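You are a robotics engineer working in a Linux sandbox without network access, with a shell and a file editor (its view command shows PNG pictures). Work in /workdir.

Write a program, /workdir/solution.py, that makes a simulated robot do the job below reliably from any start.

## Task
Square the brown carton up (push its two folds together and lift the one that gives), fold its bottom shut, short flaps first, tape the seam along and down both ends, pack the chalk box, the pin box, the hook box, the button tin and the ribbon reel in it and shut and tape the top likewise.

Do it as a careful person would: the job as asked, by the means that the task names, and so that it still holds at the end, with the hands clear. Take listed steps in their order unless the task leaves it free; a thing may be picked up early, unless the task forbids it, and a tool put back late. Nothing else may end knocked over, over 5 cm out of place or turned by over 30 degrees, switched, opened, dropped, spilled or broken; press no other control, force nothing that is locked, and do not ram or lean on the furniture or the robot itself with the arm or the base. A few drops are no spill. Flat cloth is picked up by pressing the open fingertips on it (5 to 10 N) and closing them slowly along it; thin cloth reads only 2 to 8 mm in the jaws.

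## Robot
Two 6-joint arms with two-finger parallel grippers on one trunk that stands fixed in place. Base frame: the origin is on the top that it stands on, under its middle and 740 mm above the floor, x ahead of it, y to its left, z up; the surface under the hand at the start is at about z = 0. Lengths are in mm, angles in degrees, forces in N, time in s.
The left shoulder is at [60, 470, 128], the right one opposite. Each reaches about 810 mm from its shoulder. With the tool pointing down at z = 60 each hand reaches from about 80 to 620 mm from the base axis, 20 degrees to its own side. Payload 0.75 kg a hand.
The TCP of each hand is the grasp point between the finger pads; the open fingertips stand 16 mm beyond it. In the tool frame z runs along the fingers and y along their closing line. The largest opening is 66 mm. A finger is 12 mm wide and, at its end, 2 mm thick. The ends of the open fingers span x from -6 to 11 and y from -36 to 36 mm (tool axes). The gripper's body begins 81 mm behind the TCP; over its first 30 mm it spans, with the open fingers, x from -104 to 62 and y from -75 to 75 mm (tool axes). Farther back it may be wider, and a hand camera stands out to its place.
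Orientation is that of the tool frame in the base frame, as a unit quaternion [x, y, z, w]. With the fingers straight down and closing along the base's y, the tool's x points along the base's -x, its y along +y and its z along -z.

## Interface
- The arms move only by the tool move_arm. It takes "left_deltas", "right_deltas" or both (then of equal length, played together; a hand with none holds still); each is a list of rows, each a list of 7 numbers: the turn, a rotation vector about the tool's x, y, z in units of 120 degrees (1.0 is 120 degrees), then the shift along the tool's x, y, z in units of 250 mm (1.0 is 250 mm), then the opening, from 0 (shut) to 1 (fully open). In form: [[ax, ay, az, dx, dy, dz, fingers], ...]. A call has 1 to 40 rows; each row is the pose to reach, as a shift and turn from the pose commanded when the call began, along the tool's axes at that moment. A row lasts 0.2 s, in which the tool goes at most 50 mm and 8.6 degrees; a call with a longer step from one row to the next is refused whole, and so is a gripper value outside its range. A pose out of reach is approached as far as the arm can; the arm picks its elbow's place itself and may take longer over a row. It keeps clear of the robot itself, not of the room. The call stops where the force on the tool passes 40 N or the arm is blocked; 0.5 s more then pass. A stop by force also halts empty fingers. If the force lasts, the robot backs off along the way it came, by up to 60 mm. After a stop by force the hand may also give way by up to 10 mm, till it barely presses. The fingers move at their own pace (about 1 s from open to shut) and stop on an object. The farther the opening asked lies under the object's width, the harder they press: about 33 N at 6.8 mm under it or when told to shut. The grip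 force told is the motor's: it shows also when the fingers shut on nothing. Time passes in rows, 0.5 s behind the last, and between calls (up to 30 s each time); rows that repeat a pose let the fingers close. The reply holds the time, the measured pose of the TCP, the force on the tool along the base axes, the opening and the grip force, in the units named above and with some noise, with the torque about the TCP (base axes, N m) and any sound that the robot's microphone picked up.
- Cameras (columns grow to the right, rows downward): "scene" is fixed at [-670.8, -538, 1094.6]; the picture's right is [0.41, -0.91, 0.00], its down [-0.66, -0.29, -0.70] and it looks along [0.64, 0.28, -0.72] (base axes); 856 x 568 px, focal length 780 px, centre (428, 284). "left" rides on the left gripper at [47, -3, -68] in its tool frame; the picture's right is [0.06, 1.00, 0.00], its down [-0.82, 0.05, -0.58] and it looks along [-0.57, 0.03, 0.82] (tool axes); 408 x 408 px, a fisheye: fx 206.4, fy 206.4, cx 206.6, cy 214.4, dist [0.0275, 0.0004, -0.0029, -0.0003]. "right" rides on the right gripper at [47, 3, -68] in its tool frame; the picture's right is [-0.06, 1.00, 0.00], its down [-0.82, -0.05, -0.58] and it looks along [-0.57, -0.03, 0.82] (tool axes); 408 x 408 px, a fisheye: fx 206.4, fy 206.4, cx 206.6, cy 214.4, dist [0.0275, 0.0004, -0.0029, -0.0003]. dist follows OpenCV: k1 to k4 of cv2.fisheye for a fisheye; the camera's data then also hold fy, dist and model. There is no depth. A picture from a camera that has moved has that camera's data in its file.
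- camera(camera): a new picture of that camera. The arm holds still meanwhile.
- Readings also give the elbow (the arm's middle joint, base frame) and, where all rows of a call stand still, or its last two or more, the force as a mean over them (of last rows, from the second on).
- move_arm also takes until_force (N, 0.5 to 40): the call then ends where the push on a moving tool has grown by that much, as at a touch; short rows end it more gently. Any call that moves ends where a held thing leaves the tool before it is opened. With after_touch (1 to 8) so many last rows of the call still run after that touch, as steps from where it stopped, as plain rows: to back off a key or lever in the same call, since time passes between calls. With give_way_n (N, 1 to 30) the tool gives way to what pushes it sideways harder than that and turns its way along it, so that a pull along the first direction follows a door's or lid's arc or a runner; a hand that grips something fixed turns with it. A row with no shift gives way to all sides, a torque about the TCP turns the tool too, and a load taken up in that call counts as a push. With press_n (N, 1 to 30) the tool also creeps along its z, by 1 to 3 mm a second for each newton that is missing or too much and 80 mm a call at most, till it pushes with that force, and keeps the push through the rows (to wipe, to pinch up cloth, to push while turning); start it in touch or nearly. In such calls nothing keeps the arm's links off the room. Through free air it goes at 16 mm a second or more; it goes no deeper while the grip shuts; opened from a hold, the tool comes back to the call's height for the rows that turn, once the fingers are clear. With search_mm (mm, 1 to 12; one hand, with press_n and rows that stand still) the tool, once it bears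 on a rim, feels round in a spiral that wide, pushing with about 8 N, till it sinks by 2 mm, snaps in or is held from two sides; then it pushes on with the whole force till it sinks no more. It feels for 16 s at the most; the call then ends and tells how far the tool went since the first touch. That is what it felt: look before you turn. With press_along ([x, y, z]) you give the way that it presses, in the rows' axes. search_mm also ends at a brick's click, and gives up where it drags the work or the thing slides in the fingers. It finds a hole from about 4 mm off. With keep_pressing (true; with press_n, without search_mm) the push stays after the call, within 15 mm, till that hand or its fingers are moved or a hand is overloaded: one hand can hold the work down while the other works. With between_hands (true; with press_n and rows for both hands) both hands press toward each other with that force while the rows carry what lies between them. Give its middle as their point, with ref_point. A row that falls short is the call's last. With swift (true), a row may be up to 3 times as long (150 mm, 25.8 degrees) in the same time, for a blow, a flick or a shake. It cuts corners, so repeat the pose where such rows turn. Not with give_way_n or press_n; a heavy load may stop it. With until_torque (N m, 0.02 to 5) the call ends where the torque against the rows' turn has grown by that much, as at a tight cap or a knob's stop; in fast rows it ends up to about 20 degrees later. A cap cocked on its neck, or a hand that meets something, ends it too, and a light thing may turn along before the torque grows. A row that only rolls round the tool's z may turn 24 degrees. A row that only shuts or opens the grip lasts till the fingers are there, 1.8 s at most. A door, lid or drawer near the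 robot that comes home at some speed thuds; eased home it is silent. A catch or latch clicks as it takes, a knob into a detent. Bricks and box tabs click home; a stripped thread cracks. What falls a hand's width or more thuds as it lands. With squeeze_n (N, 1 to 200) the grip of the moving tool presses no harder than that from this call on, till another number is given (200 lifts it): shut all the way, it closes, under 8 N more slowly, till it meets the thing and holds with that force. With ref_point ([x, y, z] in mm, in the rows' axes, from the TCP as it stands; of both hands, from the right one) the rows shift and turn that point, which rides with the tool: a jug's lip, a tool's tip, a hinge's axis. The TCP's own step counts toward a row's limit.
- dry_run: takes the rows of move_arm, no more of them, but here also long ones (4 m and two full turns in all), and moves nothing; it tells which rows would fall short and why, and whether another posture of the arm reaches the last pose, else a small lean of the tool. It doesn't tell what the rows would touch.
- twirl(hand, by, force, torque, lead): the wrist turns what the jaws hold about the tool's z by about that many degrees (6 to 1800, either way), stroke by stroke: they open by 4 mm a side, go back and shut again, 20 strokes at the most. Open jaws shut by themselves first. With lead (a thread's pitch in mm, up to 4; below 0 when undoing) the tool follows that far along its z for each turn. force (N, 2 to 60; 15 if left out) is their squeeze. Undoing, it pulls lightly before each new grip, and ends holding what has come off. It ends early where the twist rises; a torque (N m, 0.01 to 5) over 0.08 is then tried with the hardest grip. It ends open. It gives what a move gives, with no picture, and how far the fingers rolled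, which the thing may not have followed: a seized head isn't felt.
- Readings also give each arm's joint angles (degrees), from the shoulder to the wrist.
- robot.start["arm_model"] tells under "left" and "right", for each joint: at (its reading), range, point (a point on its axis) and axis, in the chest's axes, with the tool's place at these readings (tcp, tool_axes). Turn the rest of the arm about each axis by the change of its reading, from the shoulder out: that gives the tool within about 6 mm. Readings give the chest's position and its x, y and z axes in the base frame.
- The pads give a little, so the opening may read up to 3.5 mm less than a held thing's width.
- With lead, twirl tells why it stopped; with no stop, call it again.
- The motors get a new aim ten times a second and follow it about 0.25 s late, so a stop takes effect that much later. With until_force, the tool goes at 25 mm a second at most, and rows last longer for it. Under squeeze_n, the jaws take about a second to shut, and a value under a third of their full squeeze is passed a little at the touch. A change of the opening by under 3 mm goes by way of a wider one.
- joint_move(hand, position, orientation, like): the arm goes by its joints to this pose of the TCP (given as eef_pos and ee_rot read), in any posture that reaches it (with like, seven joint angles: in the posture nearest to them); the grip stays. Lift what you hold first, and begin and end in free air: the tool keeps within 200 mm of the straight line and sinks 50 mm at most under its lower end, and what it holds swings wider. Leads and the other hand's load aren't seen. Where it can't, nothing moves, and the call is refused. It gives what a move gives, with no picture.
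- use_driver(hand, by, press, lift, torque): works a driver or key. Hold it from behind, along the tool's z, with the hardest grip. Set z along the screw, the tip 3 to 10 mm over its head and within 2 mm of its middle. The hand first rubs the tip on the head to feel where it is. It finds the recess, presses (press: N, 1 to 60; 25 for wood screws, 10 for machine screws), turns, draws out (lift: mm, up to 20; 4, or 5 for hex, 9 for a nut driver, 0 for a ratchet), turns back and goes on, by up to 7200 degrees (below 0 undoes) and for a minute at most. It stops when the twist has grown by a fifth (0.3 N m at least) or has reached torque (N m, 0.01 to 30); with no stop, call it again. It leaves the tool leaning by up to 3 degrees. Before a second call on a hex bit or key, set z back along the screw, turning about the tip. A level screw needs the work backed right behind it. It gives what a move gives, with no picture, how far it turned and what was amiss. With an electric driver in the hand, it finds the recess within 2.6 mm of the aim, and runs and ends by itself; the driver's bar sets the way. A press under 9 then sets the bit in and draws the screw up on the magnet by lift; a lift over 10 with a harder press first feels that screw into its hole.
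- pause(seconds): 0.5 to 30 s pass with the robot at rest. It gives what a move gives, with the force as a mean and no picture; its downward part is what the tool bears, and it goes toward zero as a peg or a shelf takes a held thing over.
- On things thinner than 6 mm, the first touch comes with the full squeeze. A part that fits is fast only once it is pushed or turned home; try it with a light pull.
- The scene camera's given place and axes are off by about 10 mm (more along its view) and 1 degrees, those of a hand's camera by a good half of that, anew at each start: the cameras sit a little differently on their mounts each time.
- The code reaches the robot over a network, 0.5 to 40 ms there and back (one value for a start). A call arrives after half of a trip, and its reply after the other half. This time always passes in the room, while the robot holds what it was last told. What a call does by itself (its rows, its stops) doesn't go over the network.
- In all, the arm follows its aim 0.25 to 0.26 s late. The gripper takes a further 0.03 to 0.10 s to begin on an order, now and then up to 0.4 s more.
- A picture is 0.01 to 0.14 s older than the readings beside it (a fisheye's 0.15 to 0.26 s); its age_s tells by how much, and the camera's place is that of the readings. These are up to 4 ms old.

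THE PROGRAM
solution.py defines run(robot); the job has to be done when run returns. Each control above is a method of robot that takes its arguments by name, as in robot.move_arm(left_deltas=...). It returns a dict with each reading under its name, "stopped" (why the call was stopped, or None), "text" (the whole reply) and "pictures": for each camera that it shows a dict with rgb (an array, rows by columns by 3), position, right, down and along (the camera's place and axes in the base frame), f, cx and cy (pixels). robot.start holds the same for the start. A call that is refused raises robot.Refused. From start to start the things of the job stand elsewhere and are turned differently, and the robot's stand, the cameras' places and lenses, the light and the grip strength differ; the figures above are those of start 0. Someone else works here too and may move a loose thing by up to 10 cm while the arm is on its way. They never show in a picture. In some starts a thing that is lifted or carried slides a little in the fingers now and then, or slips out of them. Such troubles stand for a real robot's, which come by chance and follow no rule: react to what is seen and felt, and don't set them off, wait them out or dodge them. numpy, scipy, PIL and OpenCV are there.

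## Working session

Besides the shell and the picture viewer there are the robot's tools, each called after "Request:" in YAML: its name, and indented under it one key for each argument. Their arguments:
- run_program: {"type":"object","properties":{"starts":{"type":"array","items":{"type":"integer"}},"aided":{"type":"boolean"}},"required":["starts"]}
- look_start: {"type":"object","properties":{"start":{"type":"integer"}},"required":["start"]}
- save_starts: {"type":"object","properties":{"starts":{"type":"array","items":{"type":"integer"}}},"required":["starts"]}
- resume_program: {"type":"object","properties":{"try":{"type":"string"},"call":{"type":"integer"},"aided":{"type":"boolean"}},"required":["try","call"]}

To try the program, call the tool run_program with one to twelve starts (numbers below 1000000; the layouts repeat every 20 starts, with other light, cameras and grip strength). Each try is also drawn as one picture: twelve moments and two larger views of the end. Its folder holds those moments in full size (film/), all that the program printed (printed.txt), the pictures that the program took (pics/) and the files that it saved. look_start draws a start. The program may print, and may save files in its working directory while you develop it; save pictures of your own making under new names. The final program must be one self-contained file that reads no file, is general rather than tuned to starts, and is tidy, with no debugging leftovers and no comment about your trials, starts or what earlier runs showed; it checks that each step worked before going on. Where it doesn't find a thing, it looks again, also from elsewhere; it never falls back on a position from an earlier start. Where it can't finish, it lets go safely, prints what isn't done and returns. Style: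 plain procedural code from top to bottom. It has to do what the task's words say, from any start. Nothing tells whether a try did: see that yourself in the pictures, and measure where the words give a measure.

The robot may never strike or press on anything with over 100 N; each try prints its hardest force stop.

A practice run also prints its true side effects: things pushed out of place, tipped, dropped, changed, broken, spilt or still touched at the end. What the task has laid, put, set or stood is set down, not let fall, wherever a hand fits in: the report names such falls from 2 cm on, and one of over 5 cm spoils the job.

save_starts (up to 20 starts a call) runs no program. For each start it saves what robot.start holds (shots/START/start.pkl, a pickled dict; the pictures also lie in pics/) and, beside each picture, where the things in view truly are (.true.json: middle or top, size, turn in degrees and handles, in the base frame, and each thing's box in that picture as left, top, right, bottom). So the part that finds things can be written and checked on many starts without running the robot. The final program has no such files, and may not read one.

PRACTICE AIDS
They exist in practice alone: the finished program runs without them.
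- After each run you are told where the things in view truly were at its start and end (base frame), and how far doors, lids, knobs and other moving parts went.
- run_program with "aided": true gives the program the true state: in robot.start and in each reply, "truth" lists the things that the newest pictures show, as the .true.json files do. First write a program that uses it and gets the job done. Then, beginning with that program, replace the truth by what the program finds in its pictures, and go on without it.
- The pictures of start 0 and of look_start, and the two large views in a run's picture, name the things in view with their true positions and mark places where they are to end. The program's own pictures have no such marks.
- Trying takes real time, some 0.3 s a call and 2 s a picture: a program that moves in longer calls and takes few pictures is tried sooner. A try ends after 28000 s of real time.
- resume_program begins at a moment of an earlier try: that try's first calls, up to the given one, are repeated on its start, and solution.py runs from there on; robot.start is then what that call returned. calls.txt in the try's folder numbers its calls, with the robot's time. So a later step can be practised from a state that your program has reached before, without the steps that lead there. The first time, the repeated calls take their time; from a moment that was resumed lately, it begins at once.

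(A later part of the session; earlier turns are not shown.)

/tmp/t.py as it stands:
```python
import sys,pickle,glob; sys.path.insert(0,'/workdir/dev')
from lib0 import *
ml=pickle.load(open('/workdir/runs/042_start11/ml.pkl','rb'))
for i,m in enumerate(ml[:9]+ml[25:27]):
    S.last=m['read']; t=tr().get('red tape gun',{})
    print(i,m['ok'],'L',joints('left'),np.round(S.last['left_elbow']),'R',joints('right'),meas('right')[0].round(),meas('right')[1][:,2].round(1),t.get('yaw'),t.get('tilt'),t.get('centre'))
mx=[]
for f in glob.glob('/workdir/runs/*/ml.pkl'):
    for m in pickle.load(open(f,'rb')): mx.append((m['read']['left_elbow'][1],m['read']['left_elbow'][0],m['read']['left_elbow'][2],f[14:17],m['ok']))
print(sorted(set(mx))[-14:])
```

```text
truly, at the start (base frame, mm): chalk box middle [397.0, -25.0, 26.0], turned -174.0 degrees; brown carton inside top [90.0, -268.0, 79.0], turned -71.0 degrees; pin box middle [203.0, 40.0, 23.0], turned -167.0 degrees; hook box middle [301.0, 57.0, 25.0], turned -171.0 degrees; button tin middle [214.0, -57.0, 26.0], turned -170.0 degrees; ribbon reel middle [305.0, -43.0, 26.0], turned 180.0 degrees; carton leaflet middle [498.0, -362.0, 133.0], turned -87.0 degrees; brown carton back top flap middle [255.0, -371.0, 11.0], turned to 0.0 degrees (shut 90.0, open 0.0); brown carton back wall middle [175.0, -398.0, 11.0], turned to 178.0 degrees (shut 90.0, open 0.0); purple shorts middle [464.0, 284.0, 22.0]; brown carton front top flap middle [207.0, -229.0, 2.0], turned to 0.0 degrees (shut 90.0, open 0.0); brown carton left top flap middle [192.0, -197.0, 8.0], turned to 0.0 degrees (shut 90.0, open 0.0); brown carton left wall middle [116.0, -222.0, 8.0], turned to 2.0 degrees (shut 90.0, open 0.0); brown carton back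 bottom flap middle [96.0, -424.0, 11.0], turned to 0.0 degrees (shut 90.0, open 0.0); brown carton front bottom flap middle [48.0, -282.0, 2.0], turned to 0.0 degrees (shut 90.0, open 0.0); red tape gun middle [180.0, -632.0, 29.0], turned 7.0 degrees
truly, at the end (base frame, mm): brown carton middle [202.0, 59.0, 122.0], turned -165.0 degrees; chalk box middle [225.0, 223.0, 26.0], turned 178.0 degrees; brown carton inside top [222.0, -15.0, 161.0], turned -165.0 degrees; pin box middle [42.0, 315.0, 23.0], turned -175.0 degrees; hook box middle [140.0, 327.0, 25.0], turned -170.0 degrees; button tin middle [40.0, 217.0, 26.0], turned -178.0 degrees; ribbon reel middle [103.0, 227.0, 26.0], turned 174.0 degrees; brown carton front bottom flap middle [202.0, 59.0, 205.0], turned to 0.3 degrees (shut 90.0, open 0.0); brown carton left bottom flap middle [315.0, 11.0, 201.0], turned to 0.0 degrees (shut 90.0, open 0.0); brown carton left wall middle [315.0, 11.0, 122.0], turned to 78.1 degrees (shut 90.0, open 0.0); brown carton front top flap middle [202.0, 59.0, 38.0], turned to 1.3 degrees (shut 90.0, open 0.0); trimmings board middle [131.0, 268.0, 6.0], turned -178.0 degrees; brown carton right bottom flap middle [99.0, -46.0, 201.0], turned to 0.0 degrees (shut 90.0, open 0.0); brown carton back bottom flap middle [212.0, -95.0, 205.0], turned to -1.4 degrees (shut 90.0, open 0.0); brown carton left top flap middle [315.0, 11.0, 42.0], turned to 0.0 degrees (shut 90.0, open 0.0); purple shorts middle [464.0, 284.0, 22.0]
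truly, parts that move: brown carton back top flap turns from 90 (shut) to 0 (open) degrees: 0 at the start, 0 to 0 on the way, 0 at the end; brown carton back wall turns from 90 (shut) to 0 (open) degrees: 178 at the start, 45 to 178 on the way, 101.9 at the end; brown carton front top flap turns from 90 (shut) to 0 (open) degrees: 0 at the start, 0 to 1.4 on the way, 1.3 at the end; brown carton left top flap turns from 90 (shut) to 0 (open) degrees: 0 at the start, 0 to 0 on the way, 0 at the end; brown carton left wall turns from 90 (shut) to 0 (open) degrees: 2 at the start, 2 to 135 on the way, 78.1 at the end; brown carton back bottom flap turns from 90 (shut) to 0 (open) degrees: 0 at the start, -5.5 to 0 on the way, -1.4 at the end; brown carton front bottom flap turns from 90 (shut) to 0 (open) degrees: 0 at the start, 0 to 0.8 on the way, 0.3 at the end; brown carton left bottom flap turns from 90 (shut) to 0 (open) degrees: 0 at the start, 0 to 0 on the way, 0 at the end

start 172: the program ran to its end; ended at 423 s after 213 calls; force stops 0; side effects: pk goods was pushed out of place; picture: runs/076_start172/film.png
truly, at the start (base frame, mm): brown carton middle [135.0, -227.0, 2.0], turned -98.0 degrees; chalk box middle [272.0, 204.0, 26.0], turned -102.0 degrees; brown carton inside top [96.0, -221.0, 79.0], turned -98.0 degrees; pin box middle [150.0, 39.0, 23.0], turned -95.0 degrees; hook box middle [164.0, 138.0, 25.0], turned -99.0 degrees; button tin middle [246.0, 20.0, 26.0], turned -98.0 degrees; ribbon reel middle [261.0, 110.0, 26.0], turned -108.0 degrees; trimmings board middle [212.0, 119.0, 6.0], turned -98.0 degrees; brown carton left top flap middle [219.0, -203.0, 8.0], turned to 0.0 degrees (shut 90.0, open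 0.0); brown carton front top flap middle [218.0, -239.0, 2.0], turned to 0.0 degrees (shut 90.0, open 0.0); brown carton left wall middle [140.0, -192.0, 8.0], turned to 2.0 degrees (shut 90.0, open 0.0); green t-shirt middle [633.0, 4.0, 29.0]; carton leaflet middle [484.0, -352.0, 133.0], turned -79.0 degrees; purple shorts middle [465.0, 284.0, 22.0]; brown carton back top flap middle [196.0, -387.0, 11.0], turned to 0.0 degrees (shut 90.0, open 0.0); brown carton left bottom flap middle [61.0, -180.0, 8.0], turned to 0.0 degrees (shut 90.0, open 0.0)
truly, at the end (base frame, mm): brown carton middle [201.0, 58.0, 122.0], turned -166.0 degrees; chalk box middle [235.0, 371.0, 26.0], turned -100.0 degrees; brown carton inside top [220.0, -17.0, 161.0], turned -166.0 degrees; pin box middle [118.0, 203.0, 23.0], turned -93.0 degrees; button tin middle [215.0, 186.0, 26.0], turned -96.0 degrees; ribbon reel middle [227.0, 278.0, 26.0], turned -106.0 degrees; brown carton front bottom flap middle [201.0, 58.0, 205.0], turned to 0.0 degrees (shut 90.0, open 0.0); brown carton left bottom flap middle [314.0, 9.0, 201.0], turned to 0.0 degrees (shut 90.0, open 0.0); red tape gun middle [300.0, -359.0, 29.0], turned -9.0 degrees; brown carton back bottom flap middle [210.0, -97.0, 205.0], turned to -1.5 degrees (shut 90.0, open 0.0); brown carton left wall middle [314.0, 9.0, 122.0], turned to 78.5 degrees (shut 90.0, open 0.0); brown carton back wall middle [210.0, -96.0, 122.0], turned to 101.5 degrees (shut 90.0, open 0.0); brown carton front top flap middle [201.0, 57.0, 38.0], turned to 1.4 degrees (shut 90.0, open 0.0); trimmings board middle [177.0, 285.0, 6.0], turned -96.0 degrees; brown carton right bottom flap middle [97.0, -46.0, 201.0], turned to 0.0 degrees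 (shut 90.0, open 0.0); brown carton left top flap middle [314.0, 9.0, 42.0], turned to 0.0 degrees (shut 90.0, open 0.0)
truly, parts that move: brown carton left top flap turns from 90 (shut) to 0 (open) degrees: 0 at the start, 0 to 0 on the way, 0 at the end; brown carton front top flap turns from 90 (shut) to 0 (open) degrees: 0 at the start, 0 to 1.4 on the way, 1.4 at the end; brown carton left wall turns from 90 (shut) to 0 (open) degrees: 2 at the start, 2 to 135 on the way, 78.5 at the end; brown carton back top flap turns from 90 (shut) to 0 (open) degrees: 0 at the start, 0 to 0.6 on the way, 0.4 at the end; brown carton left bottom flap turns from 90 (shut) to 0 (open) degrees: 0 at the start, 0 to 0 on the way, 0 at the end; brown carton back wall turns from 90 (shut) to 0 (open) degrees: 178 at the start, 45 to 178 on the way, 101.5 at the end; brown carton front bottom flap turns from 90 (shut) to 0 (open) degrees: 0 at the start, 0 to 0.7 on the way, 0 at the end; brown carton back bottom flap turns from 90 (shut) to 0 (open) degrees: 0 at the start, -5.4 to 0 on the way, -1.5 at the end

start 174: the program ran to its end; ended at 771 s after 343 calls; force stops 1, the hardest at 40 N; side effects: pk goods was pushed out of place; picture: runs/076_start174/film.png
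truly, at the start (base frame, mm): brown carton middle [150.0, -281.0, 2.0], turned -82.0 degrees; chalk box middle [163.0, 37.0, 26.0], turned 12.0 degrees; brown carton inside top [111.0, -287.0, 79.0], turned -82.0 degrees; pin box middle [362.0, -9.0, 23.0], turned 19.0 degrees; hook box middle [266.0, -36.0, 25.0], turned 15.0 degrees; button tin middle [342.0, 87.0, 26.0], turned 16.0 degrees; ribbon reel middle [252.0, 64.0, 26.0], turned 6.0 degrees; brown carton back top flap middle [254.0, -418.0, 11.0], turned to 0.0 degrees (shut 90.0, open 0.0); carton leaflet middle [457.0, -360.0, 133.0], turned -95.0 degrees; brown carton back wall middle [171.0, -430.0, 11.0], turned to 178.0 degrees (shut 90.0, open 0.0); purple shorts middle [465.0, 284.0, 22.0]; red tape gun middle [160.0, -650.0, 29.0], turned -2.0 degrees; brown carton back bottom flap middle [88.0, -441.0, 11.0], turned to 0.0 degrees (shut 90.0, open 0.0); brown carton front top flap middle [233.0, -269.0, 2.0], turned to 0.0 degrees (shut 90.0, open 0.0); brown carton left top flap middle [225.0, -235.0, 8.0], turned to 0.0 degrees (shut 90.0, open 0.0); brown carton left wall middle [146.0, -246.0, 8.0], turned to 2.0 degrees (shut 90.0, open 0.0)
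truly, at the end (base frame, mm): brown carton middle [189.0, 58.0, 122.0], turned -165.0 degrees; chalk box middle [33.0, 290.0, 26.0], turned 11.0 degrees; brown carton inside top [209.0, -16.0, 161.0], turned -165.0 degrees; pin box middle [232.0, 239.0, 23.0], turned 18.0 degrees; hook box middle [135.0, 215.0, 25.0], turned 14.0 degrees; button tin middle [213.0, 336.0, 26.0], turned 14.0 degrees; ribbon reel middle [124.0, 315.0, 26.0], turned 4.0 degrees; brown carton front bottom flap middle [189.0, 59.0, 205.0], turned to -1.2 degrees (shut 90.0, open 0.0); brown carton left bottom flap middle [313.0, 12.0, 201.0], turned to -0.0 degrees (shut 90.0, open 0.0); brown carton left wall middle [313.0, 12.0, 122.0], turned to 86.8 degrees (shut 90.0, open 0.0); brown carton front top flap middle [189.0, 58.0, 38.0], turned to 1.3 degrees (shut 90.0, open 0.0); trimmings board middle [134.0, 266.0, 6.0], turned 14.0 degrees; brown carton right bottom flap middle [97.0, -45.0, 201.0], turned to 0.0 degrees (shut 90.0, open 0.0); brown carton back bottom flap middle [221.0, -93.0, 205.0], turned to -1.3 degrees (shut 90.0, open 0.0); brown carton left top flap middle [313.0, 12.0, 42.0], turned to 0.0 degrees (shut 90.0, open 0.0); purple shorts middle [465.0, 284.0, 22.0]
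truly, parts that move: brown carton back top flap turns from 90 (shut) to 0 (open) degrees: 0 at the start, -0.3 to 0 on the way, -0.3 at the end; brown carton back wall turns from 90 (shut) to 0 (open) degrees: 178 at the start, 45 to 178 on the way, 93.2 at the end; brown carton back bottom flap turns from 90 (shut) to 0 (open) degrees: 0 at the start, -5.9 to 0 on the way, -1.3 at the end; brown carton front top flap turns from 90 (shut) to 0 (open) degrees: 0 at the start, 0 to 1.3 on the way, 1.3 at the end; brown carton left top flap turns from 90 (shut) to 0 (open) degrees: 0 at the start, 0 to 0 on the way, 0 at the end; brown carton left wall turns from 90 (shut) to 0 (open) degrees: 2 at the start, 2 to 135 on the way, 86.8 at the end; brown carton left bottom flap turns from 90 (shut) to 0 (open) degrees: 0 at the start, 0 to 0 on the way, -0 at the end; brown carton front bottom flap turns from 90 (shut) to 0 (open) degrees: 0 at the start, -1.2 to 0.5 on the way, -1.2 at the end
```

```bash
cd /workdir; cp -r src dev/src_v11; wc -l src/*.py; grep -hE '>> (case|let go|gun|recovered|PRINT|CRASH|!)' runs/076*/log.txt | cut -c1-170 | head -150
```

```text
  416 src/p1.py
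  554 src/p2.py
  932 src/p3.py
 1902 total
>> case back 31
>> !216 stow_gun/put_back None heard: thud
>> let go at 322,-523,361
>> PRINT 216 Setback: let go.
>> gun 184,-270,530 c 241,-255,455 14.0 side 1 leaflet None
>> PRINT 230 Setback: the tape gun is not to be seen.
>> !249 gun_in_place/fetch_gun stopped in row 23 (right hand): the held thing left the tool; the commanded pose is now the measured one 
>> PRINT 249 Setback: stopped in row 23 (right hand): the held thing left the tool; the commanded pose is now the measured one.
>> recovered True
>> gun 102,-685,29 c 189,-721,29 -33.0 side 17 leaflet None
>> !282 take_gun/gun_in_place/fetch_gun stopped in row 24 (right hand): the held thing left the tool; the commanded pose is now the measured one 
>> PRINT 282 Setback: stopped in row 24 (right hand): the held thing left the tool; the commanded pose is now the measured one.
>> !293 take_gun/gun_in_place/fetch_gun None right hand out of reach, approached as far as the arm can: row 1 (row 1: the arm would meet the robot's body; short by 7.0 mm
>> PRINT 293 Setback: a place is out of reach.
>> !304 take_gun/gun_in_place/fetch_gun None right hand out of reach, approached as far as the arm can: row 1 (row 1: the arm would meet the robot's body; short by 9.0 mm
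>> CRASH                                                                                         ~~~~^^^^^^^^^^^^
>> case out 31
>> !225 take_gun None heard: thud
>> let go at 322,-394,417
>> PRINT 225 Setback: let go.
>> gun 86,-656,186 c 179,-653,165 -9.0 side 18 leaflet None
>> PRINT 239 Setback: the tape gun is not to be seen.
>> PRINT 252 Setback: the tape gun is not to be seen.
>> recovered True
>> gun 78,-669,29 c 173,-679,29 -16.0 side 17 leaflet 476,-331,133
>> case back 31
>> !293 stow_gun/put_back None heard: thud
>> let go at 323,-519,363
>> PRINT 293 Setback: let go.
>> gun 361,-623,21 c 333,-532,27 118.0 side -18 leaflet None
>> PRINT 307 Setback: the tape gun is not to be seen.
>> PRINT 320 Setback: the tape gun is not to be seen.
>> recovered True
>> gun 75,-672,29 c 169,-685,29 -19.0 side 18 leaflet 476,-331,133
>> case back 3
>> !360 stow_gun None heard: thud
>> let go at 78,-196,389
>> PRINT 360 Setback: let go.
>> gun 170,-260,528 c 227,-247,453 12.0 side 1 leaflet None
>> PRINT 374 Setback: the tape gun is not to be seen.
>> !383 gun_in_place/fetch_gun stopped in row 3 (right hand): the force on the tool passed its limit at 50 N (the readings are from after the stop); the commanded pose is
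>> PRINT 383 Setback: stopped in row 3 (right hand): the force on the tool passed its limit at 50 N (the readings are from after the stop); the commanded pose is now the 
>> PRINT 396 Setback: the tape gun is not to be seen.
>> !411 gun_in_place/fetch_gun stopped in row 9 (right hand): the held thing left the tool; the commanded pose is now the measured one 
>> PRINT 411 Setback: stopped in row 9 (right hand): the held thing left the tool; the commanded pose is now the measured one.
>> recovered False
>> gun 333,-679,32 c 321,-586,49 97.0 side 1 leaflet 476,-331,133
>> case back 10
>> !203 stow_gun None heard: thud, thud
>> let go at 200,-261,497
>> PRINT 203 Setback: let go.
>> gun 180,-263,524 c 238,-251,449 11.0 side 1 leaflet None
>> PRINT 217 Setback: the tape gun is not to be seen.
>> recovered True
>> gun 94,-667,29 c 189,-669,29 -12.0 side 18 leaflet 488,-318,133
>> case out 25
>> !255 take_gun None heard: thud
>> let go at 329,-495,382
>> PRINT 255 Setback: let go.
>> gun 96,-662,184 c 189,-663,161 -11.0 side 17 leaflet None
>> !270 gun_in_place/fetch_gun stopped in row 24 (right hand): the held thing left the tool; the commanded pose is now the measured one 
>> PRINT 270 Setback: stopped in row 24 (right hand): the held thing left the tool; the commanded pose is now the measured one.
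>> recovered True
>> gun 82,-684,29 c 168,-725,29 -36.0 side 17 leaflet None
>> !303 take_gun/gun_in_place/fetch_gun None right hand out of reach, approached as far as the arm can: row 27 (row 27: joint 6 at its end (1 is at the shoulder); short b
>> PRINT 303 Setback: a place is out of reach.
>> PRINT 316 Setback: the tape gun is not to be seen.
>> PRINT 329 Setback: the tape gun is not to be seen.
>> PRINT 342 Setback: the tape gun is not to be seen.
>> PRINT 345 Setback: the tape gun is not to be found.
>> PRINT 358 Setback: the tape gun is not to be seen.
>> PRINT 371 Setback: the tape gun is not to be seen.
>> PRINT 384 Setback: the tape gun is not to be seen.
>> CRASH                                  ~~~~~^^
>> case back 13
>> !185 stow_gun/put_back None heard: thud
>> let go at 226,-274,482
>> PRINT 185 Setback: let go.
>> gun 184,-270,529 c 240,-257,453 13.0 side 0 leaflet None
>> PRINT 199 Setback: the tape gun is not to be seen.
>> PRINT 212 Setback: the tape gun is not to be seen.
>> !226 gun_in_place/fetch_gun stopped in row 19 (right hand): the held thing left the tool; the commanded pose is now the measured one 
>> PRINT 226 Setback: stopped in row 19 (right hand): the held thing left the tool; the commanded pose is now the measured one.
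>> recovered True
>> gun 69,-698,29 c 164,-706,29 -15.0 side 17 leaflet None
>> case out 18
>> !259 take_gun stopped in row 10 (right hand): the held thing left the tool; the commanded pose is now the measured one 
>> PRINT 259 Setback: a thing has slipped from the right hand.
>> gun 35,-775,29 c 129,-759,29 -1.0 side 18 leaflet None
>> !274 gun_in_place/fetch_gun stopped in row 26 (right hand): the held thing left the tool; the commanded pose is now the measured one 
>> PRINT 274 Setback: stopped in row 26 (right hand): the held thing left the tool; the commanded pose is now the measured one.
>> !283 gun_in_place/fetch_gun None right hand out of reach, approached as far as the arm can: row 3 (row 3: the arm would meet the robot's body; short by 28.0 mm and 0.0
>> PRINT 283 Setback: a place is out of reach.
>> recovered False
>> gun 165,-589,29 c 176,-683,29 -94.0 side 18 leaflet None
>> case back 11
>> !218 stow_gun/put_back None heard: thud
>> let go at 213,-266,491
>> PRINT 218 Setback: let go.
>> gun 189,-266,531 c 246,-253,456 12.0 side 1 leaflet None
>> PRINT 232 Setback: the tape gun is not to be seen.
>> recovered True
>> gun 76,-686,29 c 164,-722,29 -32.0 side 16 leaflet None
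>> case back 16
>> !273 stow_gun/put_back None heard: thud
>> let go at 274,-315,457
>> PRINT 273 Setback: let go.
>> gun 191,-264,527 c 247,-251,451 12.0 side 1 leaflet None
>> PRINT 287 Setback: the tape gun is not to be seen.
>> recovered True
>> gun 86,-675,29 c 169,-720,29 -39.0 side 17 leaflet 631,-391,133
>> case out 19
>> !325 take_gun None heard: thud
>> let go at 292,-590,355
>> PRINT 325 Setback: let go.
>> gun 90,-673,186 c 172,-714,161 -38.0 side 18 leaflet None
>> !341 gun_in_place/fetch_gun stopped in row 8 (right hand): the held thing left the tool; the commanded pose is now the measured one 
>> PRINT 341 Setback: stopped in row 8 (right hand): the held thing left the tool; the commanded pose is now the measured one.
>> PRINT 354 Setback: the tape gun is not to be seen.
>> PRINT 367 Setback: the tape gun is not to be seen.
>> PRINT 380 Setback: the tape gun is not to be seen.
>> PRINT 383 Setback: the tape gun is not to be found.
>> recovered False
>> gun 508,-686,34 c 417,-667,50 168.0 side 0 leaflet None
>> PRINT 46 Setback: the fingertips have come down on something else.
>> case back 3
>> !229 stow_gun None heard: thud
>> let go at 78,-195,386
>> PRINT 229 Setback: let go.
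>> gun 184,-273,531 c 241,-259,456 13.0 side 1 leaflet None
>> PRINT 243 Setback: the tape gun is not to be seen.
>> PRINT 256 Setback: the tape gun is not to be seen.
>> PRINT 269 Setback: the tape gun is not to be seen.
>> PRINT 272 Setback: the tape gun is not to be found.
>> PRINT 285 Setback: the tape gun is not to be seen.
>> PRINT 298 Setback: the tape gun is not to be seen.
>> PRINT 311 Setback: the tape gun is not to be seen.
>> PRINT 314 Setback: the tape gun is not to be found.
>> recovered False
>> gun unseen
>> case out 23
>> !162 take_gun None heard: thud
>> let go at 326,-507,379
>> PRINT 162 Setback: let go.
>> gun 3,-658,187 c 92,-633,164 5.0 side 17 leaflet None
>> PRINT 176 Setback: the tape gun is not to be seen.
>> PRINT 189 Setback: the tape gun is not to be seen.
>> PRINT 202 Setback: the tape gun is not to be seen.
>> PRINT 205 Setback: the tape gun is not to be found.
>> PRINT 218 Setback: the tape gun is not to be seen.
```

```bash
cd /workdir; cat dev/t.py; cat dev/mk.sh; cat dev/l.sh; ls runs | grep 076
```

```text
DEV.drop=None
_play=play
def play(paths,hold=0,may_stop=False,**o):
    if DEV.drop is not None and RIGHT in paths and DEV.armed():
        n=len(paths[RIGHT])
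        if DEV.drop<n:
            k=min(DEV.drop,36); DEV.drop=None; path=paths[RIGHT][:k+4]; rows=rows_for(RIGHT,path)
            for r in rows[k:]: r[6]=0.8
            rig.reading=rig.robot.move_arm(right_deltas=rows); rig.aim[RIGHT]=path[-1]; rig.opening[RIGHT]=53; rig.taken.pop(RIGHT,None)
            say('let go at',_I(path[min(k,len(path)-1)].p)); raise Trouble('let go')
        DEV.drop-=n
    return _play(paths,hold,may_stop,**o)
def true_gun():
    rig.robot.camera(camera='scene'); T=seen_now(3); t=T.get('red tape gun'); l=T.get('carton leaflet')
    if not t: say('gun unseen'); return
    P=placed(*t['handles'][0][:2],t['yaw']); s=np.cross(P.R[:,0],np.array(t['centre'])-P.p)[2]
    say('gun',_I(t['handles'][0]),'c',_I(t['centre']),t['yaw'],f'side {s:.0f}','leaflet',l and _I(l['centre']))
def trial():
    calibrate(); rng=np.random.default_rng(int(abs(rig.error[LEFT][3])*1e5))
    clear_board(*see_goods(placed(240,100,0),ITEMS,sure=False)); stand_up(*square_up()); swing(left=PARKED)
    for mode in rng.permutation(3):
        mid=(UPRIGHT,BOTTOM_UP)[rng.integers(2)] if mode==0 else BOTTOM_UP; DEV.drop=None
        if mode==0:
            DEV.drop=int(rng.integers(10,37)); DEV.armed=lambda: RIGHT in rig.taken and rig.aim[RIGHT].p[2]>270; say('case out',DEV.drop)
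            tried(take_gun,WORK,mid,hands=[RIGHT])
        else:
            held=retried(take_gun,WORK,mid,hands=[RIGHT]); swing(right=gun_at(WORK,mid,held,(-175,-115,45),40))
            DEV.drop=int(rng.integers(3,14) if mode==1 else rng.integers(14,40)); DEV.armed=lambda:True; say('case back',DEV.drop)
            tried(stow_gun,WORK,mid,held,hands=[RIGHT])
        DEV.drop=None; true_gun()
        ok=tried(gun_in_place,hands=[RIGHT]) or tried(gun_in_place,hands=[RIGHT]); say('recovered',bool(ok)); true_gun()
        if not ok: return
#!/bin/bash
# usage: dev/mk.sh [trial file]
cd /workdir; cat src/p1.py src/p2.py src/p3.py dev/w.py $1 > solution.py; python3 -m py_compile solution.py && echo built
#!/bin/bash
# l.sh run first last [width]
awk -v a=$2 -v b=$3 '($1>=a && $1<=b) || ($1==">>" && p){print} {if($1!=">>")p=($1>=a&&$1<=b)}' runs/$1/log.txt | sed 's/STOP stopped in row.*hand): the force on the tool/STOP/; s/ yaw / y/; s/\.0 / /g' | grep -v ' cam ' | cut -c1-${4:-170}
076_start140
076_start141
076_start142
076_start143
076_start144
076_start145
076_start147
076_start148
076_start156
076_start157
076_start172
076_start174
```

```bash
cd /workdir; for s in 148 156 157 172 174; do echo "== $s"; grep -hE '>> (case|let go|gun|recovered|CRASH|!)' runs/076_start$s/log.txt | cut -c1-150; done
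```

```text
== 148
>> case back 5
>> !189 stow_gun None heard: thud
>> let go at 119,-208,408
>> gun 180,-269,527 c 236,-256,451 13.0 side 0 leaflet None
>> !212 gun_in_place/fetch_gun stopped in row 3 (right hand): the force on the tool passed its limit at 51 N (the readings are from after the stop); t
>> !234 gun_in_place/fetch_gun stopped in row 3 (right hand): the force on the tool passed its limit at 50 N (the readings are from after the stop); t
>> recovered False
>> gun 352,-48,29 c 270,-95,29 -161.0 side 18 leaflet 477,-279,133
== 156
>> case back 17
>> !202 stow_gun/put_back None heard: thud
>> let go at 284,-326,447
>> gun 177,-265,530 c 235,-251,456 13.0 side 1 leaflet None
>> recovered True
>> gun 75,-682,29 c 170,-677,29 -7.0 side 17 leaflet None
>> case back 3
>> !271 stow_gun None heard: thud
>> let go at 77,-197,388
>> gun 178,-265,530 c 235,-252,456 12.0 side 1 leaflet None
>> recovered False
>> gun unseen
== 157
>> !93 bring_sleeve/drag stopped in row 3 (right hand): the force on the tool passed its limit at 43 N (the readings are from after the stop); the com
>> case back 12
>> !239 stow_gun/put_back None heard: thud
>> let go at 226,-275,482
>> gun 180,-271,530 c 238,-258,455 12.0 side 1 leaflet None
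>> recovered False
>> gun unseen
== 172
>> case out 34
>> !157 take_gun None heard: thud
>> let go at 294,-338,441
>> gun 37,-680,187 c 128,-661,166 1.0 side 17 leaflet None
>> !185 gun_in_place/fetch_gun stopped in row 26 (right hand): the held thing left the tool; the commanded pose is now the measured one 
>> !209 gun_in_place/fetch_gun None right hand out of reach, approached as far as the arm can: row 1 (row 1: the arm would meet the robot's body; shor
>> recovered False
>> gun 205,-362,29 c 300,-359,29 -9.0 side 18 leaflet 560,-339,133
== 174
>> case back 7
>> !195 stow_gun None heard: thud, thud
>> let go at 155,-226,443
>> gun 193,-266,522 c 249,-252,447 15.0 side -1 leaflet None
>> !228 gun_in_place/fetch_gun stopped in row 31 (right hand): the held thing left the tool; the commanded pose is now the measured one 
>> recovered True
>> gun 85,-693,29 c 179,-707,29 -19.0 side 17 leaflet None
>> case out 26
>> !264 take_gun None heard: thud
>> let go at 332,-495,382
>> gun 89,-693,183 c 180,-703,159 -18.0 side 19 leaflet None
>> !297 gun_in_place/fetch_gun stopped in row 26 (right hand): the force on the tool passed its limit at 40 N (the readings are from after the stop); 
>> recovered False
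>> gun 121,-701,168 c 125,-750,87 -86.0 side 1 leaflet None
```

```bash
cd /workdir; cat src/p1.py
```

```text
"""Squares the brown carton up, tapes its bottom, packs the five trimmings and tapes its top.

Lengths are in mm, angles in degrees, forces in N. A Pose is a point and a rotation matrix in the base frame.
For the carton, a runs along the seam (away from the robot) and b across it (to the left).
"""
import re
from collections import namedtuple
from itertools import combinations
from types import SimpleNamespace

import cv2
import numpy as np
from scipy.spatial.transform import Rotation

X, Y, Z = np.eye(3)
LEFT, RIGHT = 'left', 'right'
Pose = namedtuple('Pose', 'p R')
rig = SimpleNamespace()  # the robot, its last reading, its errors, and what each hand was last told


class Trouble(Exception):
    """A step did not work."""


# ---------------------------------------------------------------- geometry

def sin(angle):
    return np.sin(np.radians(angle))


def cos(angle):
    return np.cos(np.radians(angle))


def tan(angle):
    return np.tan(np.radians(angle))


def unit(vector):
    return np.asarray(vector, float) / np.linalg.norm(vector)


def level(vector):
    return np.array([vector[0], vector[1], 0.])


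def heading(vector):
    return np.degrees(np.arctan2(vector[1], vector[0]))


def wrapped(angle, period=360):
    return (angle + period / 2) % period - period / 2


def turn_by(vector):
    return cv2.Rodrigues(np.radians(vector))[0]


def turn(axis, angle):
    return turn_by(unit(axis) * angle)


def turn_vector(R):
    return np.degrees(Rotation.from_matrix(R).as_rotvec())


def placed(x, y, yaw):
    return Pose(np.array([x, y, 0.]), turn(Z, yaw))


def yaw_of(pose):
    return heading(pose.R[:, 0])


def alike(pose, other):
    """A pose turned by half turns so that it lies as the other does."""
    return placed(*pose.p[:2], yaw_of(other) + wrapped(yaw_of(pose) - yaw_of(other), 180))


def local(pose, x=0., y=0., z=0.):
    return pose.p + pose.R @ [x, y, z]


def shifted(pose, shift):
    return Pose(pose.p + shift, pose.R)


def chained(first, *others):
    """Each pose taken in the frame of the one before."""
    for pose in others:
        first = Pose(local(first, *pose.p), first.R @ pose.R)
    return first


def inverse(pose):
    return Pose(-pose.R.T @ pose.p, pose.R.T)


def between(start, end, share):
    return Pose(start.p + (end.p - start.p) * share, start.R @ turn_by(turn_vector(start.R.T @ end.R) * share))


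def apart(one, other):
    """Distance and angle between two poses."""
    return np.linalg.norm(one.p - other.p), np.linalg.norm(turn_vector(one.R.T @ other.R))


def pointing(fingers, camera_side):
    """Tool orientation with the fingers along one direction and the camera towards another."""
    z = unit(fingers)
    x = unit(camera_side - z * (camera_side @ z))
    return np.column_stack([x, np.cross(z, x), z])


def slanted(toward, angle, camera_side):
    """Fingers down, but slanted by an angle towards a level direction."""
    return pointing(unit(toward) * sin(angle) - Z * cos(angle), camera_side)


def tips_at(point, R):
    return Pose(point - R[:, 2] * 16, R)


DOWN = pointing(-Z, -X)

# ---------------------------------------------------------------- the arms

SHOULDER = {LEFT: np.array([60., 470., 128.]), RIGHT: np.array([60., -470., 128.])}
MIRROR = {LEFT: -1, RIGHT: 1}
UPPER_ARM, FOREARM, HAND_LENGTH = np.array([60., 0., 300.]), 300., 199.7
JOINT_MIN = np.array([-175., -104., 2., -175., -105., -175.])
JOINT_MAX = np.array([175., 70., 178., 175., 126., 175.])
HAND_CORNERS = np.array([(-104, y, -81) for y in (-21, 21)] + [(62, y, -53) for y in (-15, 15)]
                        + [(x, y, z) for x in (-18, 18) for y in (-75, 75) for z in (-81, -111)], float)
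FULL_OPENING = 66.
PARKED = Pose(np.array([260., 220., 300.]), DOWN)  # for the left hand
PAST_SHOULDER = Pose(np.array([335., -470., 390.]), slanted(X, 12, -X))  # clear of the leaflet, and the held gun of the arm


def joints_for(hand, pose):
    """The six joint angles for a tool pose; those of a stretched arm if it is too far."""
    wrist = pose.p - pose.R[:, 2] * HAND_LENGTH - SHOULDER[hand]
    upper = np.linalg.norm(UPPER_ARM)
    span = min(np.linalg.norm(wrist), upper + FOREARM - 0.01)
    azimuth, polar = heading(wrist), np.degrees(np.arccos(unit(wrist)[2]))
    at_shoulder = np.degrees(np.arccos((upper ** 2 + span ** 2 - FOREARM ** 2) / (2 * upper * span)))
    at_wrist = np.degrees(np.arccos((FOREARM ** 2 + span ** 2 - upper ** 2) / (2 * FOREARM * span)))
    lift = polar - at_shoulder - np.degrees(np.arctan2(UPPER_ARM[0], UPPER_ARM[2]))
    M = (turn(Z, azimuth) @ turn(Y, polar + at_wrist)).T @ pose.R
    side = MIRROR[hand]
    return np.array([side * azimuth, lift, polar + at_wrist - lift, side * heading(M[:, 2]),
                     np.degrees(np.arccos(np.clip(M[2, 2], -1, 1))), side * heading([-M[2, 0], M[2, 1]])])


def pose_for(hand, q):
    side = MIRROR[hand]
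    upper = turn(Z, side * q[0]) @ turn(Y, q[1])
    fore = upper @ turn(Y, q[2])
    R = fore @ turn(Z, side * q[3]) @ turn(Y, q[4]) @ turn(Z, side * q[5])
    return Pose(SHOULDER[hand] + upper @ UPPER_ARM + fore[:, 2] * FOREARM + R[:, 2] * HAND_LENGTH, R)


def joint_room(hand, pose):
    """Degrees left to the nearest joint limit, to a stretched arm, or till the left upper arm leans back to the wall."""
    q = joints_for(hand, pose)
    return min((q - JOINT_MIN).min(), (JOINT_MAX - q).min(), q[2] - 25, q[1] + 18 if hand == LEFT else np.inf)


def base_room(hand, pose):
    """How much nearer to the arm's own base the hand may come."""
    return np.linalg.norm((pose.p + HAND_CORNERS @ pose.R.T - SHOULDER[hand])[:, :2], axis=1).min() - 112


def softness(hand, point):
    """Millimetres that the arm gives upwards for each newton."""
    return np.clip((np.linalg.norm(level(point - SHOULDER[hand])) - 90) / 330, 0.2, 1.2)


def bent(hand, pose, offsets):
    """Where the tool gets to from a pose if the joints turn on by these angles."""
    q = joints_for(hand, pose)
    old, new = pose_for(hand, q), pose_for(hand, q + offsets)
    return Pose(pose.p + new.p - old.p, new.R)


def pose_of(hand):
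    """Where the tool truly is: its reading, corrected for the joints' errors."""
    read = Pose(np.array(rig.reading[hand + '_eef_pos'], float), Rotation.from_quat(rig.reading[hand + '_ee_rot']).as_matrix())
    return bent(hand, read, rig.error[hand][:6])


def tips_of(hand):
    return local(pose_of(hand), z=16)


def force_on(hand):
    return np.array(rig.reading[hand + '_contact_force'], float)


def width_of(hand):
    return rig.reading[hand + '_width']


def camera_pose(shot):
    axes = np.column_stack([shot['right'], shot['down'], shot['along']])
    return Pose(np.array(shot['position'], float), Rotation.from_matrix(axes).as_matrix())


def connect(robot):
    rig.robot, rig.reading = robot, robot.start
    rig.error = {hand: np.zeros(12) for hand in SHOULDER}  # of the six joints, then of the camera's turn and place
    rig.aim = {hand: pose_of(hand) for hand in SHOULDER}
    rig.opening = {hand: FULL_OPENING for hand in SHOULDER}
    rig.mount, rig.heard = {}, []
    rig.taken = {}  # for a hand that carries something, the pose in which it took it
    rig.gun_home = None  # that pose for the tape gun when it was first taken
    for hand, tool in rig.aim.items():
        camera = camera_pose(robot.start['pictures'][hand])
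        rig.mount[hand] = Pose(tool.R.T @ (camera.p - tool.p), tool.R.T @ camera.R)


def listen(reply):
    """Tape rips as it is laid, and snaps where a strip ends."""
    rig.heard += re.findall(r'\b(?:rip|snap)\b', ' '.join(re.findall(r'^heard(.*)', reply['text'], re.MULTILINE)))


def rows_for(hand, path):
    (p0, R0), *told = [bent(hand, pose, -rig.error[hand][:6]) for pose in [rig.aim[hand]] + path]
    opening = min(1., rig.opening[hand] / FULL_OPENING)
    return [[*map(float, turn_vector(R0.T @ R) / 120), *map(float, R0.T @ (p - p0) / 250), float(opening)] for p, R in told]


def play(paths, hold=0, may_stop=False, **options):
    """Sends one pose a row to each hand. Tells whether it ran to its end; an unforeseen stop is Trouble.

    After a stop both arms aim at where they stand. A row that is just out of reach ends a call, and the next one goes on."""
    count = max(len(path) for path in paths.values()) + hold
    paths = {hand: (path + path[-1:] * count)[:count] for hand, path in paths.items()}
    while all(paths.values()):
        lead_in = in_steps({hand: [rig.aim[hand], path[0]] for hand, path in paths.items()}, 45, 8)
        paths = {hand: lead_in[hand] + path[1:] for hand, path in paths.items()}
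        rig.reading = rig.robot.move_arm(**{hand + '_deltas': rows_for(hand, path[:40]) for hand, path in paths.items()}, **options)
        stopped, text = rig.reading['stopped'], rig.reading['text']
        listen(rig.reading)
        short = re.search(r'(\w+) hand out of reach.*?row (\d+).*?short by ([\d.]+)', text)
        played = int(short[2]) if short else 40
        for hand, path in paths.items():
            rig.aim[hand], paths[hand] = path[:played][-1], path[played:]
        if stopped:
            rig.aim = {hand: pose_of(hand) for hand in SHOULDER}
            slipped = re.search(r'(\w+) hand\): the held thing left', stopped)
            if slipped and rig.taken.pop(slipped[1], None) and not may_stop:
                raise Trouble(f'a thing has slipped from the {slipped[1]} hand')
        elif short:
            hand, gap = short[1], float(short[3])
            rig.aim[hand] = between(rig.aim[hand], pose_of(hand), gap / max(gap, apart(rig.aim[hand], pose_of(hand))[0], 1))
            stopped = 'a place is out of reach' if gap > 6 else None
        if stopped and (may_stop or 'until_force' in options):
            return False
        if stopped:
            raise Trouble(stopped)
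    return True


def in_steps(ways, mm, deg):
    """Divides the hands' ways, each a list of poses, into common steps of at most mm and deg."""
    paths = {hand: [] for hand in ways}
    for leg in range(min(len(way) for way in ways.values()) - 1):
        lengths = np.array([apart(way[leg], way[leg + 1]) for way in ways.values()])
        count = max(1, int(np.ceil((lengths / [mm, deg]).max())))
        for hand, way in ways.items():
            paths[hand] += [between(way[leg], way[leg + 1], (row + 1) / count) for row in range(count)]
    return paths


def move(left=None, right=None, mm=30., deg=7., **options):
    """Straight lines through a pose or a list of poses for each hand."""
    ways = {hand: [rig.aim[hand]] + (goal if isinstance(goal, list) else [goal])
            for hand, goal in ((LEFT, left), (RIGHT, right)) if goal is not None}
    return play(in_steps(ways, mm, deg), **options)


def joint_path(hand, start, goal):
    first, last = joints_for(hand, start), joints_for(hand, goal)
    if last[2] < 13:
        raise Trouble('a place is out of reach')
    fine = [start] + [pose_for(hand, q) for q in np.linspace(first, last, 21)[1:]]
    count = int(np.ceil(20 * (np.array([apart(*pair) for pair in zip(fine, fine[1:])]) / [40, 7.5]).max())) + 1
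    return [pose_for(hand, q) for q in np.linspace(first, last, count + 1)[1:]]


def swing(left=None, right=None, **options):
    """Goes by the joints, so that the wrist never meets its limit. The right hand passes its shoulder high up."""
    paths = {}
    if left is not None:
        paths[LEFT] = joint_path(LEFT, rig.aim[LEFT], left)
    if right is not None:
        stops = [rig.aim[RIGHT], right]
        if (stops[0].p[1] - PAST_SHOULDER.p[1]) * (right.p[1] - PAST_SHOULDER.p[1]) < -2500:
            stops.insert(1, PAST_SHOULDER)
        paths[RIGHT] = [pose for leg in zip(stops, stops[1:]) for pose in joint_path(RIGHT, *leg)]
    return play(paths, **options)


def nudge(hand, shift, **options):
    return move(**{hand: shifted(rig.aim[hand], shift)}, **options)


def settle(*hands):
    """Takes up what the soft joints lag behind their aim."""
    goals = {hand: rig.aim[hand] for hand in hands}
    rig.aim.update({hand: pose_of(hand) for hand in hands})
    move(**goals, hold=1)


def follow(left, right, deg=7.):
    """Both hands go step by step, aiming beyond each pose by as much as a load holds the soft arm back.

    Each waits for the other if that lags. Tells whether they have come through without being caught."""
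    lead = np.zeros((2, 3))
    for poses in zip(*in_steps({LEFT: [rig.aim[LEFT]] + left, RIGHT: [rig.aim[RIGHT]] + right}, 12, deg).values()):
        for _ in range(3):
            move(*map(shifted, poses, lead), mm=10)
            if max(np.linalg.norm(force_on(hand)) for hand in (LEFT, RIGHT)) > 20:
                return False
            lag = np.array([pose.p - pose_of(hand).p for hand, pose in zip((LEFT, RIGHT), poses)])
            lead += 0.6 * lag
            lead /= np.maximum(1, np.linalg.norm(lead, axis=1, keepdims=True) / 22)
            if np.ptp(np.linalg.norm(lag, axis=1)) < 5:
                break
    return True


def touch(hand, height):
    """Feels down for what should stop the tool at a height, and once more if it stops early. Returns how much higher it is."""
    goal = Pose(level(rig.aim[hand].p), rig.aim[hand].R)
    for _ in range(2):
        move(**{hand: goal}, mm=min(5, 5 * softness(hand, goal.p + Z * height)), until_force=4)
        rig.aim[hand] = Pose(rig.aim[hand].p, goal.R)
        if pose_of(hand).p[2] < height + 8:
            break
    return pose_of(hand).p[2] - height


def press_down(hand, force):
    """Lowers a hand that is at most a little above something till it bears on it, without shoving it aside."""
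    start = tips_of(hand)
    for _ in range(9):
        missing, drift = force - force_on(hand)[2], level(tips_of(hand) - start)
        if missing < 1 and np.linalg.norm(drift) < 2.5:
            return
        nudge(hand, -drift - Z * np.clip(missing * 0.6, 3, 7) * (missing > 0), mm=7)


def set_jaws(hand, opening, **options):
    rig.opening[hand] = opening
    play({hand: [rig.aim[hand]]}, hold=5, **options)


def wait(seconds):
    rig.reading = rig.robot.pause(seconds=seconds)


def take_hold(hand, name, width, force):
    """Shuts the jaws on a thing that is to be carried."""
    set_jaws(hand, 0, squeeze_n=force)
    if not -6 < width_of(hand) - width < 8:
        raise Trouble(f'the hand has not got the {name}')
    rig.taken[hand] = Pose(pose_of(hand).p, rig.aim[hand].R)


def put_back(hand):
    grasp = rig.taken[hand]
    swing(**{hand: shifted(grasp, Z * 190)})
    move(**{hand: shifted(grasp, Z * 70)}, hold=1)
    settle(hand)
    move(**{hand: grasp}, mm=8, hold=1, may_stop=True, squeeze_n=18)
    rig.taken.pop(hand, None)
    settle(hand)
    set_jaws(hand, min(FULL_OPENING, width_of(hand) + 32))
    nudge(hand, Z * 120)


def withdraw(hands=(LEFT, RIGHT)):
    """Frees the hands and lifts them, away from the camera pole. What they carry goes back where it lay."""
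    rig.taken = {hand: grasp for hand, grasp in rig.taken.items() if width_of(hand) > 12}
    for hand in hands:
        rig.aim[hand] = pose_of(hand)
        if hand not in rig.taken:
            rig.opening[hand] = min(FULL_OPENING, width_of(hand) + 14)
    play({hand: [rig.aim[hand]] for hand in hands}, hold=3, may_stop=True)
    for hand in hands:
        nudge(hand, Z * np.clip(250 - rig.aim[hand].p[2], 110 if hand in rig.taken else 20, 200), mm=20, may_stop=True)
        if hand == LEFT:
            swing(left=PARKED, may_stop=True)
        else:
            nudge(RIGHT, -Y * np.clip(200 + rig.aim[RIGHT].p[1], 0, 100), mm=20, may_stop=True)
        if hand in rig.taken:
            put_back(hand)


def tried(step, *arguments, hands=(LEFT, RIGHT)):
    """Returns a step's result, or else True. After Trouble it withdraws the hands and returns None."""
    try:
        return step(*arguments) or True
    except Trouble as trouble:
        print(f'Setback: {trouble}.')
        withdraw(hands)
        return None


def retried(step, *arguments, hands=(LEFT, RIGHT)):
    """Gives a step that begins with a look three tries."""
    return tried(step, *arguments, hands=hands) or tried(step, *arguments, hands=hands) or step(*arguments)
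```

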